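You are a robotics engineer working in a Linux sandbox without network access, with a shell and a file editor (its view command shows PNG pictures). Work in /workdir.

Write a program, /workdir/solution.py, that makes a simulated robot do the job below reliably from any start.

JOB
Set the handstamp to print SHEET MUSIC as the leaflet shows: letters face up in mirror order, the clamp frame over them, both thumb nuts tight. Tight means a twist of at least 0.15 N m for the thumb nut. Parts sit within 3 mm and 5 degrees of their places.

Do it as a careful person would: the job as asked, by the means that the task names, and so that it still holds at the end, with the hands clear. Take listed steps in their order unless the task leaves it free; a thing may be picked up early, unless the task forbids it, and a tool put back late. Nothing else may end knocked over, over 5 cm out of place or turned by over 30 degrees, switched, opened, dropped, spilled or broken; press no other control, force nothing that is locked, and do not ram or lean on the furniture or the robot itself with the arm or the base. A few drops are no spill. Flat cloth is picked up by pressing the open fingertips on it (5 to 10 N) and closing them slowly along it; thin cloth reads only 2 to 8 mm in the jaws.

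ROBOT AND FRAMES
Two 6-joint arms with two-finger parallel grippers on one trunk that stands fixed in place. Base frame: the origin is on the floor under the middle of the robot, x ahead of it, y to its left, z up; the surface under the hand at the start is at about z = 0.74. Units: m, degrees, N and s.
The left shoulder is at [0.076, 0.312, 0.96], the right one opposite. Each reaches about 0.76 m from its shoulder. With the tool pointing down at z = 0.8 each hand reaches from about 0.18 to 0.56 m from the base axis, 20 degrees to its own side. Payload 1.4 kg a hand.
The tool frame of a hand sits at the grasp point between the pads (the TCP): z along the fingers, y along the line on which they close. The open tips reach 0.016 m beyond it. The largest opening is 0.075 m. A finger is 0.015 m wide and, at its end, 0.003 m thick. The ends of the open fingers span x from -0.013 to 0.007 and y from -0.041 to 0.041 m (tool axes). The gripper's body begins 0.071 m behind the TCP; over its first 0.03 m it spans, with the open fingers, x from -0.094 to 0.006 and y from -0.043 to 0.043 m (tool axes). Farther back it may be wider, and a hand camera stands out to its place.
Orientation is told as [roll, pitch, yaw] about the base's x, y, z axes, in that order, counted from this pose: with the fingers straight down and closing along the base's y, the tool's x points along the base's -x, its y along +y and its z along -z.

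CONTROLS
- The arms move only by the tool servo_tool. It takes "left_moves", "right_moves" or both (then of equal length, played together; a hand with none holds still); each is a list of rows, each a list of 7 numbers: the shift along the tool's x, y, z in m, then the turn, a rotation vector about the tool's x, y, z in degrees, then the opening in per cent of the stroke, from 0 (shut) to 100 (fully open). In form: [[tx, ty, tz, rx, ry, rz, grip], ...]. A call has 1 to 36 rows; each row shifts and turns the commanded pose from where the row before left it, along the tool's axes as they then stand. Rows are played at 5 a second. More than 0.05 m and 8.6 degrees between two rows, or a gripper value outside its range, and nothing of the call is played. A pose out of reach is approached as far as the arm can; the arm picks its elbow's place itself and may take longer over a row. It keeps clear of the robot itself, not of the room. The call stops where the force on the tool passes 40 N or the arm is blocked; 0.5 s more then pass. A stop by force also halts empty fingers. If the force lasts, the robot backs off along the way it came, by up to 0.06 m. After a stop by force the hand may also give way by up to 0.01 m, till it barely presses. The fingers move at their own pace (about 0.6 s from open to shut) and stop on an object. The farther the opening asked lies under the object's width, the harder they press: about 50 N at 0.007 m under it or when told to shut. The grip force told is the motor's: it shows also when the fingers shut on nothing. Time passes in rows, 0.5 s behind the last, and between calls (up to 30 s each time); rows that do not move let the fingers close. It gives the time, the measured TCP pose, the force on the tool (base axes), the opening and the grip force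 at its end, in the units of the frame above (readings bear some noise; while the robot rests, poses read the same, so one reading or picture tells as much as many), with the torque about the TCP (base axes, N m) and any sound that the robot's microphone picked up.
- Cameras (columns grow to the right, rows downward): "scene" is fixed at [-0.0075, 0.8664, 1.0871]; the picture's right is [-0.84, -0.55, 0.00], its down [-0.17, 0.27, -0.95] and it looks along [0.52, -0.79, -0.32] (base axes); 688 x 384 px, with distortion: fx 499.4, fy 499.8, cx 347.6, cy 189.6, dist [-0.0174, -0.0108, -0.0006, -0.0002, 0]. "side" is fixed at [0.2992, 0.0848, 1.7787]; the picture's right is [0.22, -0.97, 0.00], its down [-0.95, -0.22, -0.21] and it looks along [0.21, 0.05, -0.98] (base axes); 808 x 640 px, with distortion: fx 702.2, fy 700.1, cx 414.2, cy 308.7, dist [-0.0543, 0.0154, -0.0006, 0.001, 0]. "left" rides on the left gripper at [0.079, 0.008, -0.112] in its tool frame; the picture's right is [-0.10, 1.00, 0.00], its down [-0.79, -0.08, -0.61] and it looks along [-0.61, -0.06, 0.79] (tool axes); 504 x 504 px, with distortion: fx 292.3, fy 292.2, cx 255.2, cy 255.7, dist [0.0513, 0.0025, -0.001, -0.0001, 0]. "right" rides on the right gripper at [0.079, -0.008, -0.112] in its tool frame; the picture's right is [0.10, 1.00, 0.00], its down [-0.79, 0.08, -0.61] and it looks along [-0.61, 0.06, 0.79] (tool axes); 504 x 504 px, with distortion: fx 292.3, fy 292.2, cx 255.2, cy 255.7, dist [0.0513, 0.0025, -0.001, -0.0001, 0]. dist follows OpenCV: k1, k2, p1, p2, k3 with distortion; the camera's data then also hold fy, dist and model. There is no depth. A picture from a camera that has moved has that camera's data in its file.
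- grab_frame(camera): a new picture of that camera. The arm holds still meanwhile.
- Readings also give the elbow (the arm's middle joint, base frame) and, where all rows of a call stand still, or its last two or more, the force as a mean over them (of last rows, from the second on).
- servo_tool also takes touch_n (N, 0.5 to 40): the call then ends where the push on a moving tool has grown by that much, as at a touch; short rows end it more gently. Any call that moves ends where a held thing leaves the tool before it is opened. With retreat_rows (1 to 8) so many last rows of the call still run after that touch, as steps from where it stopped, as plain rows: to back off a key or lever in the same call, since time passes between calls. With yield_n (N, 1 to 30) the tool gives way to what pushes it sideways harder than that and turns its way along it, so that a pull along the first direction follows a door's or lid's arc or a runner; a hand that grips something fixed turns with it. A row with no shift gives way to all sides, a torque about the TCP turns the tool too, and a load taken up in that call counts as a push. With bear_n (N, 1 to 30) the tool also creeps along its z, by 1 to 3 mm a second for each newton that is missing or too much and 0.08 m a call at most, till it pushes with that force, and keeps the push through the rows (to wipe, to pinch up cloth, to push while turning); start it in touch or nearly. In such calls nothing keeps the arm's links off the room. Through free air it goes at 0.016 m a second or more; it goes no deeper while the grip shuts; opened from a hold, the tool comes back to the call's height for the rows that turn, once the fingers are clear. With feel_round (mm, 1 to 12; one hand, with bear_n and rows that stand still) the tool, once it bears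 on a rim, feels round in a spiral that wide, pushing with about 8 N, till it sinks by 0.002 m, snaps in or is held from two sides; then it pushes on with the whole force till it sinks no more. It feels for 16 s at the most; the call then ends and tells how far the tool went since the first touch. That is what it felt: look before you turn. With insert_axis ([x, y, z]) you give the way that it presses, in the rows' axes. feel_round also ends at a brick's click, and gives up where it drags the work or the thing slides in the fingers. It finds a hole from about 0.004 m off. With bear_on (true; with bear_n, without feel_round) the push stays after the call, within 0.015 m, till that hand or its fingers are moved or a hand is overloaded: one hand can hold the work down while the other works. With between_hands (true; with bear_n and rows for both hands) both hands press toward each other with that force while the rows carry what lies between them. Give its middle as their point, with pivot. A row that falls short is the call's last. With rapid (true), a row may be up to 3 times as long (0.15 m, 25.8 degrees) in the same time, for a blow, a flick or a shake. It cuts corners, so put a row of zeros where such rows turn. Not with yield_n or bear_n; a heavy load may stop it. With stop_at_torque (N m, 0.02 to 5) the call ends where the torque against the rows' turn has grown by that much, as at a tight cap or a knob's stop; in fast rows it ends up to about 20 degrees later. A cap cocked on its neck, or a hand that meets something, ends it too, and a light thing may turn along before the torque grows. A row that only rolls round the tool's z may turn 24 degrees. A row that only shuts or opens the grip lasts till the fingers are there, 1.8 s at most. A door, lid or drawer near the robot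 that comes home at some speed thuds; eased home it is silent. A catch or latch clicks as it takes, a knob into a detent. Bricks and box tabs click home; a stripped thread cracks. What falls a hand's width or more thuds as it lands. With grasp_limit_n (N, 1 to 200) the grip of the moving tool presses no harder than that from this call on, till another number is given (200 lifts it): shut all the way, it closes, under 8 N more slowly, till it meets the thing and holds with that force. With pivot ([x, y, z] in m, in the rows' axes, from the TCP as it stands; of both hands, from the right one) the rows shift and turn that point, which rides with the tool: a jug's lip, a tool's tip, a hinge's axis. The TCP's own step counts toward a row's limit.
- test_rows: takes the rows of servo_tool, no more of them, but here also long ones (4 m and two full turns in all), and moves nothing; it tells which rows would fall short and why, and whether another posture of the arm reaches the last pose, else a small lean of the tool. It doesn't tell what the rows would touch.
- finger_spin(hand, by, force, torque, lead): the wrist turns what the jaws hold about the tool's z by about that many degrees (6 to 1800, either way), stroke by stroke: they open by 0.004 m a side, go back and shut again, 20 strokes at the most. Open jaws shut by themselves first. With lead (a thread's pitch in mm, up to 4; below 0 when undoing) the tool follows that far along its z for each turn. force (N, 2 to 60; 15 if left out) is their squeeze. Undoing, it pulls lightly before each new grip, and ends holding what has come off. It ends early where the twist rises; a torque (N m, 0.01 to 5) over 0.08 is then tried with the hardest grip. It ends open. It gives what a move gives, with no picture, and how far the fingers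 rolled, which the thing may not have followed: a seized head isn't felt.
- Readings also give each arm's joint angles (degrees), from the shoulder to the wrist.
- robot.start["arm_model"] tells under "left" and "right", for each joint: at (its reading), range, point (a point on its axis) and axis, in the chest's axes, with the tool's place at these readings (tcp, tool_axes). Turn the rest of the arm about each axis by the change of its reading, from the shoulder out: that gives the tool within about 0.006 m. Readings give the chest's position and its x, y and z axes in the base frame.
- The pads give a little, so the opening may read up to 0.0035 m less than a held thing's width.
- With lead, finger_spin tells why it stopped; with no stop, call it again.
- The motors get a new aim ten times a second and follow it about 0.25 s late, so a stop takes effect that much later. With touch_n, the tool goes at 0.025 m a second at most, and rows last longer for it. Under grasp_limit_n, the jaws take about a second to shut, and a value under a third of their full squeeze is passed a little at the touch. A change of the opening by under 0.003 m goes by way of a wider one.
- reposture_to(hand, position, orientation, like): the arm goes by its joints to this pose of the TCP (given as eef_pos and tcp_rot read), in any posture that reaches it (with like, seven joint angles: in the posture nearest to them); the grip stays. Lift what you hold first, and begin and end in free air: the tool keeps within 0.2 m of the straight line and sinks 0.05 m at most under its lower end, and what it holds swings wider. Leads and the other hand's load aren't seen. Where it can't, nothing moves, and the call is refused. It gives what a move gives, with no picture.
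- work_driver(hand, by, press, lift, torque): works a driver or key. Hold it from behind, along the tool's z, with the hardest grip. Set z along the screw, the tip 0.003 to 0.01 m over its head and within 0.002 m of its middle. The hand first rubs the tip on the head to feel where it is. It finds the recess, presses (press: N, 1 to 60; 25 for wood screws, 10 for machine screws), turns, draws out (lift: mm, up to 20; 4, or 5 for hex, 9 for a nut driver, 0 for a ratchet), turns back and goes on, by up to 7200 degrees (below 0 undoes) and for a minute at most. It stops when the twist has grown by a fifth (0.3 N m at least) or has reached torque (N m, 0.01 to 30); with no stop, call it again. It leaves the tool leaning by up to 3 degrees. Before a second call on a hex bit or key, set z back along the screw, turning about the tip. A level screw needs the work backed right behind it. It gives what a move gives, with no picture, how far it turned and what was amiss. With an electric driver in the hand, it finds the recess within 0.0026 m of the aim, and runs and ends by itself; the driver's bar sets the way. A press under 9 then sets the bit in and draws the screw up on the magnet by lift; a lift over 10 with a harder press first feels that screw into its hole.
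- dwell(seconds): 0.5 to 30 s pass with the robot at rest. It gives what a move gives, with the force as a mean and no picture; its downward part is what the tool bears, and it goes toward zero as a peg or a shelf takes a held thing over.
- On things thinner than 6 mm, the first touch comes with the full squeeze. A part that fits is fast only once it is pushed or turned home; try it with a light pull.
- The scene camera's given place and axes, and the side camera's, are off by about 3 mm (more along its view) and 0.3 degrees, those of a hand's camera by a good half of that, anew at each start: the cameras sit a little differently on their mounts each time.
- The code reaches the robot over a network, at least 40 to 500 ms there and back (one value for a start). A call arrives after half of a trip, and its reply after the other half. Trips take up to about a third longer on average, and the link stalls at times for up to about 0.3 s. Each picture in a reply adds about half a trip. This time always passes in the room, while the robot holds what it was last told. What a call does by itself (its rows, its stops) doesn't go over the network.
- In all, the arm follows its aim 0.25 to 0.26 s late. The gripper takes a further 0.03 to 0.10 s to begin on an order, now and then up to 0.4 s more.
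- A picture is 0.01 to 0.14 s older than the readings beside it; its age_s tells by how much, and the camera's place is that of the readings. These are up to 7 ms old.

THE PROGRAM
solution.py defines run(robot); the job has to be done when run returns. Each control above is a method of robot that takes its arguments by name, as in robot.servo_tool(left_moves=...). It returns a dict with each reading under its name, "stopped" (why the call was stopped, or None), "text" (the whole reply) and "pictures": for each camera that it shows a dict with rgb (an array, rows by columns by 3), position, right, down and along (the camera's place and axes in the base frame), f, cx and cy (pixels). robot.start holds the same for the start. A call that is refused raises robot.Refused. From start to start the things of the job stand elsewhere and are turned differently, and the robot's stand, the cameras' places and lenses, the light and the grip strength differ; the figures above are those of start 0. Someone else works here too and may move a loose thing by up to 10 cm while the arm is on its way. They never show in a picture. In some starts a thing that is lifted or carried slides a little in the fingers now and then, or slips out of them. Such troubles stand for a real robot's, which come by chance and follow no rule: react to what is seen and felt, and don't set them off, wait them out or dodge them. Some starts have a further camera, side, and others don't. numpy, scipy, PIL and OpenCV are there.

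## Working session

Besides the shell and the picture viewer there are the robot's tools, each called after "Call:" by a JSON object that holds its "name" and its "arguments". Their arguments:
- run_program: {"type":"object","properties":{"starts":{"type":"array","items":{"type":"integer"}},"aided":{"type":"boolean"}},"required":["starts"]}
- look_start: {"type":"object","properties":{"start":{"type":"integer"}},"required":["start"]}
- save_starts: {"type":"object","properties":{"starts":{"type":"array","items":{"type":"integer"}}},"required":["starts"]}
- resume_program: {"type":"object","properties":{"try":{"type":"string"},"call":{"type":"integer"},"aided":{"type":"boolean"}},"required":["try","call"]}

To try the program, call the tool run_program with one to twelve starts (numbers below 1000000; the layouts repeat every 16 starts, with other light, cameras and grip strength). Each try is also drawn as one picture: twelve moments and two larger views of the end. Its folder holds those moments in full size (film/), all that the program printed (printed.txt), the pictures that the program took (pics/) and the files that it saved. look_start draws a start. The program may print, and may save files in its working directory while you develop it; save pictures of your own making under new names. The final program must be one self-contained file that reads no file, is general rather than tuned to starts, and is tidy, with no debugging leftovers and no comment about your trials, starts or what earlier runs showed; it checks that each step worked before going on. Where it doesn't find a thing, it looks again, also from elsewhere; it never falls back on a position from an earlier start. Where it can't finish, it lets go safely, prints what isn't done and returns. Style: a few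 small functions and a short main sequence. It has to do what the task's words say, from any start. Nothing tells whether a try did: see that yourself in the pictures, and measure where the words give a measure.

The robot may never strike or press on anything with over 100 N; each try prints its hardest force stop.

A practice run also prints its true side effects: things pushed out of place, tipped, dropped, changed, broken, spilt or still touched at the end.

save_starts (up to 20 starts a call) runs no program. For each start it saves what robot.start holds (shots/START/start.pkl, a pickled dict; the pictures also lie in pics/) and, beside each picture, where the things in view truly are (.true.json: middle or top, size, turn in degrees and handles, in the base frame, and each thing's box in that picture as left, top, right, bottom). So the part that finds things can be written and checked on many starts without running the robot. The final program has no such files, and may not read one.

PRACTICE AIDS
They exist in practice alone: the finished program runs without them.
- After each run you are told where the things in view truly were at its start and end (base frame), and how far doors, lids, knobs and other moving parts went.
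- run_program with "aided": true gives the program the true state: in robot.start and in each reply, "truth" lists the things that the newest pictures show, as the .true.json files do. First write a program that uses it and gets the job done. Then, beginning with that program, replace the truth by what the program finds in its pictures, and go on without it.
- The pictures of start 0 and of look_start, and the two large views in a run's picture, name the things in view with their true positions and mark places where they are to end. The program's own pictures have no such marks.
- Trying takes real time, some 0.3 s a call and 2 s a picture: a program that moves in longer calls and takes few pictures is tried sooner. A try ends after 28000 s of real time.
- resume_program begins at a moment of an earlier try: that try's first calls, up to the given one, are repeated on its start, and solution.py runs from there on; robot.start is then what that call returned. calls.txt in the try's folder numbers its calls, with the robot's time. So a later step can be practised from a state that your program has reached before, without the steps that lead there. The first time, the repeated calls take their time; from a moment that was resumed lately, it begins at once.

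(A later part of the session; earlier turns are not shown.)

View /workdir/w/a.png

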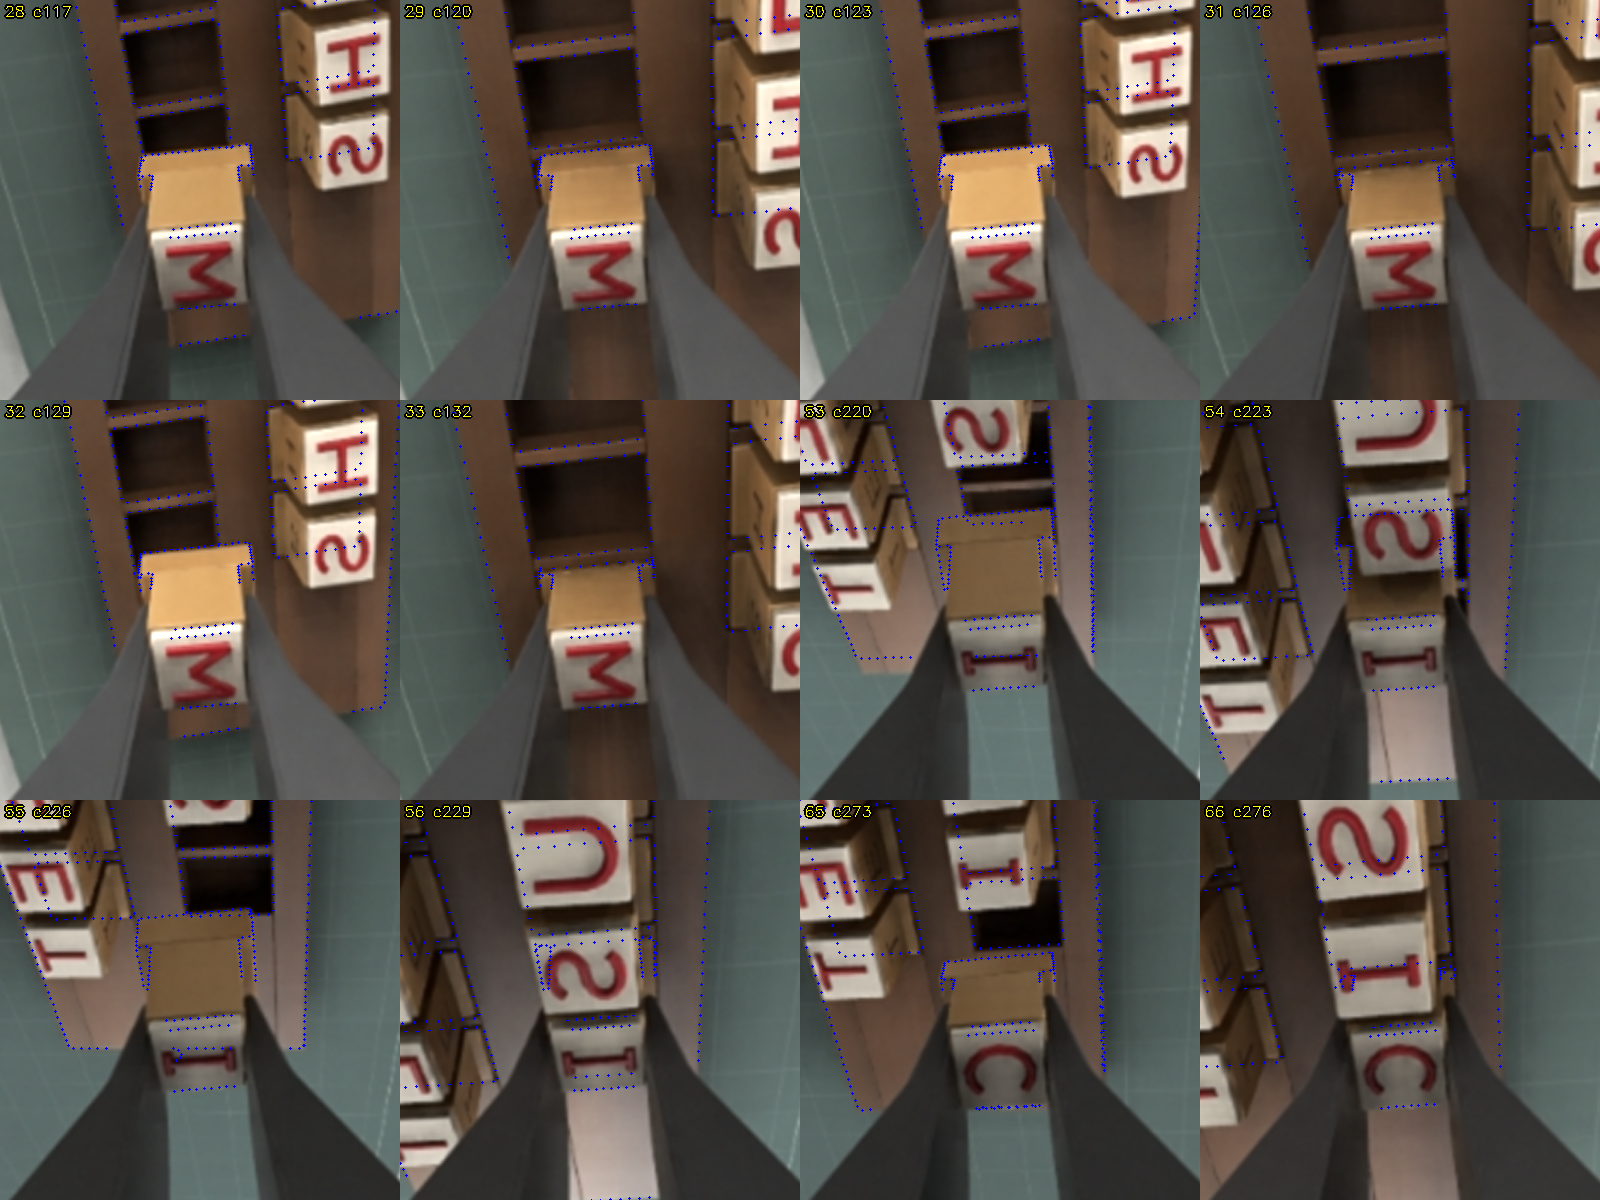

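```bash
cd /workdir; ls w w/src; wc -l w/src/*
```

```text
w:
Cs.pkl
Cs0.pkl
Cs2.pkl
D.pkl
V0.pkl
Vs.pkl
__pycache__
a.png
b.png
build.py
crop.py
dev.py
ed.py
edge0.py
ex.py
exp_seat.py
kin.py
lib.py
m.py
mont.py
scene0.png
scene1.png
side0.png
side1.png
side2.png
side3.png
src
summ.py
summ2.py
t1.py
t10.py
t11.py
t12.py
t13.py
t14.py
t15.py
t16.py
t17.py
t18.py
t19.py
t2.py
t20.py
t21.py
t22.py
t23.py
t24.py
t25.py
t26.py
t27.py
t28.py
t29.py
t3.py
t30.py
t31.py
t4.py
t5.py
t6.py
t7.py
t8.py
t9.py
vis0.py

w/src:
00_head.py
10_geometry.py
20_shapes.py
30_arm.py
40_vision.py
50_bench.py
60_plan.py
70_handling.py
80_job.py
   22 w/src/00_head.py
   66 w/src/10_geometry.py
  107 w/src/20_shapes.py
  147 w/src/30_arm.py
  202 w/src/40_vision.py
  325 w/src/50_bench.py
  187 w/src/60_plan.py
  164 w/src/70_handling.py
   39 w/src/80_job.py
 1259 total
```

```bash
cd /workdir/w; cat src/00_head.py src/10_geometry.py src/20_shapes.py src/30_arm.py
```

```text
"""Sets the handstamp: letter blocks into the mount, the clamp frame over them, the thumb nuts tight.

Lengths are in mm and angles in degrees; poses are 4 x 4 matrices. Unless said otherwise they are
told in the bench frame: its origin lies on the board under the middle of the mount, x runs across
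the rows and away from the robot, y along the rows to the left and z up.
"""
from dataclasses import dataclass

import cv2
import numpy as np
from scipy.optimize import least_squares
from scipy.spatial.transform import Rotation

ROWS = {20: "SHEET", -20: "MUSIC"}      # x of a row of pockets: its word, which runs to the left
X, Y, Z = np.eye(3)
RANDOM = np.random.default_rng(0)


class Trouble(Exception):
    """A step that did not work."""


# ---------------------------------------------------------------------------------------- geometry

def pose(turn=(0, 0, 0), shift=(0, 0, 0)):
    """Poses from rotation vectors and shifts."""
    turn, shift = np.broadcast_arrays(np.asarray(turn, float), np.asarray(shift, float))
    result = np.zeros(turn.shape[:-1] + (4, 4))
    matrices = Rotation.from_rotvec(np.radians(turn.reshape(-1, 3))).as_matrix()
    result[..., :3, :3] = matrices.reshape(turn.shape + (3,))
    result[..., :3, 3] = shift
    result[..., 3, 3] = 1
    return result


def turned(axis, angles):
    return pose(np.multiply.outer(angles, axis))


def shifted(shift):
    return pose(shift=shift)


def twist(poses):
    """Rotation vectors and shifts of poses, six numbers each."""
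    turn = Rotation.from_matrix(poses[..., :3, :3].reshape(-1, 3, 3)).as_rotvec(degrees=True)
    return np.concatenate([turn.reshape(poses.shape[:-2] + (3,)), poses[..., :3, 3]], -1)


def nudged(start, change):
    """A pose turned about its own origin and shifted, both along the outer axes."""
    result = pose(change[..., :3]) @ start
    result[..., :3, 3] = start[..., :3, 3] + change[..., 3:]
    return result


def carry(poses, points):
    """Points, given in the frame of each pose, in the outer frame."""
    return points @ np.swapaxes(poses[..., :3, :3], -1, -2) + poses[..., None, :3, 3]


def combos(*pose_lists):
    """All products of one pose from each list."""
    result = np.eye(4)[None]
    for poses in pose_lists:
        result = (result[:, None] @ np.reshape(poses, (1, -1, 4, 4))).reshape(-1, 4, 4)
    return result


def length(vectors):
    return np.linalg.norm(vectors, axis=-1)


def unit(vectors):
    return vectors / (length(vectors)[..., None] + 1e-9)


def angle_between(a, b):
    return np.degrees(np.arccos(np.clip((unit(a) * unit(b)).sum(-1), -1, 1)))


def grid(*axes):
    return np.stack(np.meshgrid(*axes, indexing="ij"), -1).reshape(-1, len(axes))


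inv = np.linalg.inv


# ------------------------------------------------------------------------------------------ shapes

WOOD, TYPE, BRASS, BROWN, GREEN, METAL = range(6)


class Box:
    """An upright box: its colour, its size in x and y, its bottom and top, and its middle."""

    def __init__(self, colour, size, bottom, top, at=(0, 0)):
        self.colour = colour
        self.middle = np.array([*at, (bottom + top) / 2])
        self.half = np.array([*size, top - bottom]) / 2

    def excess(self, points):
        return np.abs(points - self.middle) - self.half

    def distance(self, points):
        excess = self.excess(points)
        return length(np.maximum(excess, 0)) + np.minimum(excess.max(-1), 0)

    def ticks(self, axis, step):
        count = int(np.ceil(2 * self.half[axis] / step))
        return (np.arange(count) + 0.5) * 2 / count - 1

    def edges(self, step):
        """Rows of a point on an edge and the normals of the two faces that meet there."""
        axes = np.eye(3)
        return [(self.middle + self.half * (t * axes[k] + a + b), a, b)
                for k in range(3) for t in self.ticks(k, step)
                for a in (axes[k - 1], -axes[k - 1]) for b in (axes[k - 2], -axes[k - 2])]

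    def patches(self, step):
        """Rows of a point on a face and the normal there, as long as the patch is large."""
        rows, axes = [], np.eye(3)
        for k in range(3):
            spots = grid(self.ticks(k - 1, step), self.ticks(k - 2, step))
            area = 4 * self.half[k - 1] * self.half[k - 2] / len(spots)
            rows += [(self.middle + self.half * (n + u * axes[k - 1] + v * axes[k - 2]), n * area)
                     for u, v in spots for n in (axes[k], -axes[k])]
        return rows


class Rod(Box):
    """An upright cylinder."""

    def __init__(self, colour, diameter, bottom, top, at=(0, 0)):
        super().__init__(colour, (diameter, diameter), bottom, top, at)

    def excess(self, points):
        offset = points - self.middle
        return np.stack([length(offset[..., :2]), np.abs(offset[..., 2])], -1) - self.half[1:]

    def spokes(self, step):
        count = max(10, int(2 * np.pi * self.half[0] / step))
        return turned(Z, np.arange(count) * 360 / count)[:, :3, 0]

    def edges(self, step):
        return [(self.middle + self.half * (a + b), a, b) for a in self.spokes(step) for b in (Z, -Z)]

    def patches(self, step):
        spokes, heights, rings = self.spokes(step), self.ticks(2, step), (self.ticks(0, 2 * step) + 1) / 2
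        arc = 2 * np.pi * self.half[0] / len(spokes)
        side = [(self.middle + self.half * (a + t * Z), a * arc * 2 * self.half[2] / len(heights))
                for a in spokes for t in heights]
        return side + [(self.middle + self.half * (r * a + b), b * arc * r * self.half[0] / len(rings))
                       for a in spokes for r in rings for b in (Z, -Z)]


class Shape:
    """Solids less holes, with points along the edges and coloured patches on the surface."""

    def __init__(self, solids, holes=(), step=3):
        self.solids, self.holes = solids, holes
        points, a, b = np.moveaxis([row for s in (*solids, *holes) for row in s.edges(step / 2)], 1, 0)
        filled = sum(self.distance(points + 0.1 * (i * a + j * b)) < 0 for i in (1, -1) for j in (1, -1))
        self.edge, self.along = points[filled == 1], np.cross(a, b)[filled == 1]
        rows = [(*row, np.full(3, s.colour)) for s in solids for row in s.patches(step)]
        points, normals, colours = np.moveaxis(rows, 1, 0)
        outer = np.min([s.distance(points + 0.1 * unit(normals)) for s in solids], 0) > 0
        self.patch, self.normal, self.colour = points[outer], normals[outer], colours[outer, 0].astype(int)
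        self.radius = length(self.edge).max()

    def distance(self, points):
        distance = np.min([s.distance(points) for s in self.solids], 0)
        return np.max([distance] + [-h.distance(points) for h in self.holes], 0)

    def hides(self, points, eye):
        """Whether the shape stands between each point and the eye."""
        steps = np.array([0.6, 1.5, 3, 5, 8, 12, 17, 23, 30, 38, 48])[:, None, None]
        return (self.distance(points + steps * unit(eye - points)) < -0.02).any(0)


TABLE_Z, MOUNT_Z, POCKET_Z, STUD_Z = -7, 24, 14, 42
PITCH, STUDS = 21.5, ((0, 92), (0, -92))
POCKETS = [(letter, (x, (k - 2) * PITCH)) for x, word in ROWS.items() for k, letter in enumerate(word)]

BOARD = Shape([Box(GREEN, (240, 720), TABLE_Z, 0, (30, 0))], step=24)
SLAB = Shape([Box(BROWN, (84, 220), 0, MOUNT_Z)] + [Rod(BRASS, 6, MOUNT_Z, STUD_Z, at) for at in STUDS], step=7)
MOUNT = Shape(SLAB.solids, [Box(BROWN, (24.8, 18.8), POCKET_Z, MOUNT_Z, at) for _, at in POCKETS], step=6)
REST = Shape([Box(WOOD, (72, 100), 0, 14, (102, 0))], step=8)
FRAME = Shape([Box(METAL, (76, 124), -3, 3), Box(METAL, (28, 212), -3, 3)],
              [Box(METAL, (19.3, 106), -3, 3, (x, 0)) for x in ROWS]
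              + [Rod(METAL, 7.5, -3, 3, at) for at in STUDS], step=5)
BLOCK = Shape([Box(WOOD, (24, 18), -18, -8), Box(WOOD, (18, 18), -8, 15), Box(TYPE, (16.4, 16.4), 15, 16.7)])
NUT = Shape([Rod(BRASS, 26, -4.75, 4.75), Rod(BRASS, 13.5, -10.25, -4.75)], [Rod(BRASS, 6, -10.25, 4.75)])


# --------------------------------------------------------------------------------------------- arm

UPPER_ARM, FOREARM, WRIST_LINK, SHOULDER_AHEAD, ELBOW_BEND = 264, 252, 73.9, 20.2, 13.77
WRIST_TO_TCP = np.array([44, 0, 166.35])
JOINT_RANGE = np.array([(-120, 120), (-88, 118), (ELBOW_BEND, 175), (-88, 88), (2, 178), (-118, 118)])
STIFFNESS = np.radians([80, 80, 80, 10, 10, 10]) * 1000     # of the joints, in N mm a degree
CAMERA_PLACE = {"left": pose((-28.45, -31.36, 91.76), (78.9, 7.9, -111.9)),
                "right": pose((-30.57, -27.72, 81.08), (79.0, -7.7, -111.6))}
# How far the truth may lie from the readings: joint zeros, the camera's mount, the shoulder's place.
FAULT_SIZE = np.array([0.1, 1, 1, 3, 3, 3] + [0.15] * 3 + [0.3] * 3 + [0.7, 0.7, 3, 25, 25, 10])


class Arm:
    """One arm: its kinematics, its faults as learnt from sightings of the mount, and its moves."""

    def __init__(self, robot, name):
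        self.robot, self.name, self.side = robot, name, 1 if name == "left" else -1
        self.shoulder = shifted(1000 * np.array(robot.start["chest position"]) + (60, 300 * self.side, 0))
        self.stand = self.shoulder.copy()
        self.faults, self.sightings, self.camera_shifts = np.zeros(18), [], []
        self.reading, self.grip, self.load, self.in_hand = robot.start, 75, None, None
        self.aim = None         # while it pushes on something: the joint angles that it was told

    def forward(self, joints):
        """Tool poses in the shoulder's frame."""
        swing, lift, elbow, pitch, side, roll = np.moveaxis(joints, -1, 0)
        return (turned(Z, -self.side * swing) @ shifted(SHOULDER_AHEAD * X)
                @ turned(Y, lift) @ shifted(UPPER_ARM * Z)
                @ turned(Y, elbow - ELBOW_BEND) @ shifted(FOREARM * Z)
                @ turned(Y, pitch + ELBOW_BEND) @ shifted(WRIST_LINK * Z)
                @ turned(X, self.side * (90 - side)) @ turned(Z, -self.side * roll) @ shifted(WRIST_TO_TCP))

    def inverse(self, tools):
        """Joint angles for tool poses in the shoulder's frame, and the reach left over."""
        x, y, z = np.moveaxis(tools[..., :3, 3] - tools[..., :3, :3] @ WRIST_TO_TCP, -1, 0)
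        swing = np.arctan2(y, x)
        ahead = np.cos(swing)[..., None] * tools[..., 0, :3] + np.sin(swing)[..., None] * tools[..., 1, :3]
        aside = np.cos(swing)[..., None] * tools[..., 1, :3] - np.sin(swing)[..., None] * tools[..., 0, :3]
        slope = np.arctan2(ahead[..., 2], tools[..., 2, 2]) % (2 * np.pi)
        out = np.hypot(x, y) - SHOULDER_AHEAD - WRIST_LINK * np.sin(slope)
        up = z - WRIST_LINK * np.cos(slope)
        span = np.hypot(out, up)
        bend = np.arccos(np.clip((span ** 2 - UPPER_ARM ** 2 - FOREARM ** 2) / (2 * UPPER_ARM * FOREARM), -1, 1))
        lift = np.arctan2(out, up) - np.arctan2(FOREARM * np.sin(bend), UPPER_ARM + FOREARM * np.cos(bend))
        joints = np.stack([-self.side * swing, lift, bend, slope - lift - bend,
                           self.side * np.arcsin(np.clip(aside[..., 2], -1, 1)),
                           -self.side * np.arctan2(aside[..., 0], aside[..., 1])], -1)
        return np.degrees(joints) + (0, 0, ELBOW_BEND, -ELBOW_BEND, 90, 0), UPPER_ARM + FOREARM - span

    def read(self, key):
        return np.array(self.reading[f"{self.name}_{key}"])

    @property
    def joints(self):
        tool = shifted(1000 * self.read("eef_pos"))
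        tool[:3, :3] = Rotation.from_euler("xyz", self.read("tcp_rot"), degrees=True).as_matrix() * (-1, 1, -1)
        return self.inverse(inv(self.shoulder) @ tool)[0]

    @property
    def opening(self):
        return 1000 * float(self.read("opening"))

    @property
    def tool(self):
        return self.tool_at(self.joints)

    def tool_at(self, joints, faults=None):
        faults = self.faults if faults is None else faults
        return nudged(self.stand, faults[12:]) @ self.forward(joints + faults[:6])

    def camera(self, faults=None):
        """The camera's pose in the tool frame."""
        measured = np.median(self.camera_shifts or [np.zeros(6)], 0) + (self.faults if faults is None else faults)[6:12]
        return CAMERA_PLACE[self.name] @ pose(measured[:3], measured[3:])

    def solve(self, tools):
        """Joint readings that truly bring the tool to these poses, and the room left to the joints' ends."""
        joints, spare = self.inverse(inv(nudged(self.stand, self.faults[12:])) @ tools)
        joints = joints - self.faults[:6]
        room = np.minimum(joints - JOINT_RANGE[:, 0], JOINT_RANGE[:, 1] - joints).min(-1)
        return joints, np.minimum(room, 2 * spare)

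    def learn(self, joints, bench_in_camera, information):
        """Adds a sighting of the bench and fits the faults to all sightings."""
        play = np.diag([0.1, 0.1, 0.1, 0.7, 0.7, 0.7]) ** 2
        weight = np.linalg.cholesky(inv(inv(information + 1e-6 * np.eye(6)) + play)).T
        self.sightings.append((joints, bench_in_camera, weight))
        joints, benches, weights = map(np.array, zip(*self.sightings))

        def misfit(faults):
            errors = twist(self.tool_at(joints, faults) @ self.camera(faults) @ benches)
            errors = (weights @ errors[..., None])[..., 0]
            softened = errors / (1 + (length(errors)[:, None] / 6) ** 2) ** 0.25
            return np.concatenate([softened.ravel(), faults / FAULT_SIZE])

        self.faults = least_squares(misfit, self.faults, x_scale=FAULT_SIZE, max_nfev=12).x

    def play(self, rows, **options):
        """Plays rows of (turn, shift) with the present grip; tells why they were stopped, if so."""
        rows = [[*map(float, row[3:] / 1000), *map(float, row[:3]), float(self.grip) / 0.75] for row in rows]
        for first in range(0, len(rows), 36):
            self.reading = self.robot.servo_tool(**{f"{self.name}_moves": rows[first:first + 36]}, **options)
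            if self.reading["stopped"]:
                return self.reading["stopped"]
        return None

    def follow(self, waypoints, pace=35, **options):
        """Goes through joint readings, straight in the joints' space, by pace mm a row at most."""
        path, self.aim = [self.joints if self.aim is None else self.aim], None
        for goal in waypoints:
            fine = self.forward(np.linspace(path[-1], goal, 12))
            step = twist(inv(fine[:-1]) @ fine[1:])
            count = 11 * max(length(step[:, :3]).max() / 7.5, length(step[:, 3:]).max() / pace)
            path += list(np.linspace(path[-1], goal, int(count) + 2)[1:])
        tools = self.forward(np.array(path))
        return self.play(twist(inv(tools[:-1]) @ tools[1:]), **options)

    def push(self, stages, point, pace=5, **options):
        """Goes through stages of (tool pose, force), bending the soft joints so that a point pushes with that force."""
        aims = []
        for tool, force in stages:
            joints = self.solve(tool)[0]
            levers = (carry(self.tool_at(joints + 0.01 * np.eye(6)), [point]) - carry(self.tool_at(joints), [point]))[:, 0]
            aims.append(joints + np.degrees(levers / 0.01) @ force / STIFFNESS)
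        stopped = self.follow(aims, pace, **options)
        self.aim = None if stopped else aims[-1]
        return stopped

    def move(self, goal, pace=20, **options):
        """Moves the tool straight to a pose."""
        start = self.tool
        change = np.concatenate([twist(goal @ inv(start))[:3], goal[:3, 3] - start[:3, 3]])
        shares = np.linspace(0, 1, int(length(change) / pace) + 2)[1:, None]
        return self.follow(self.solve(nudged(start, shares * change))[0], 45, **options)

    def settle(self, goal, within=1.0, tries=4):
        """Corrects the tool's pose until it reads as the goal."""
        for _ in range(tries):
            error = twist(inv(goal) @ self.tool)
            if length(error[3:]) < within and length(error[:3]) < within or self.move(goal):
                break

    def open_to(self, width, **options):
        self.grip = float(np.clip(width, 0, 75))
        self.play(np.zeros((1, 6)), **options)
```

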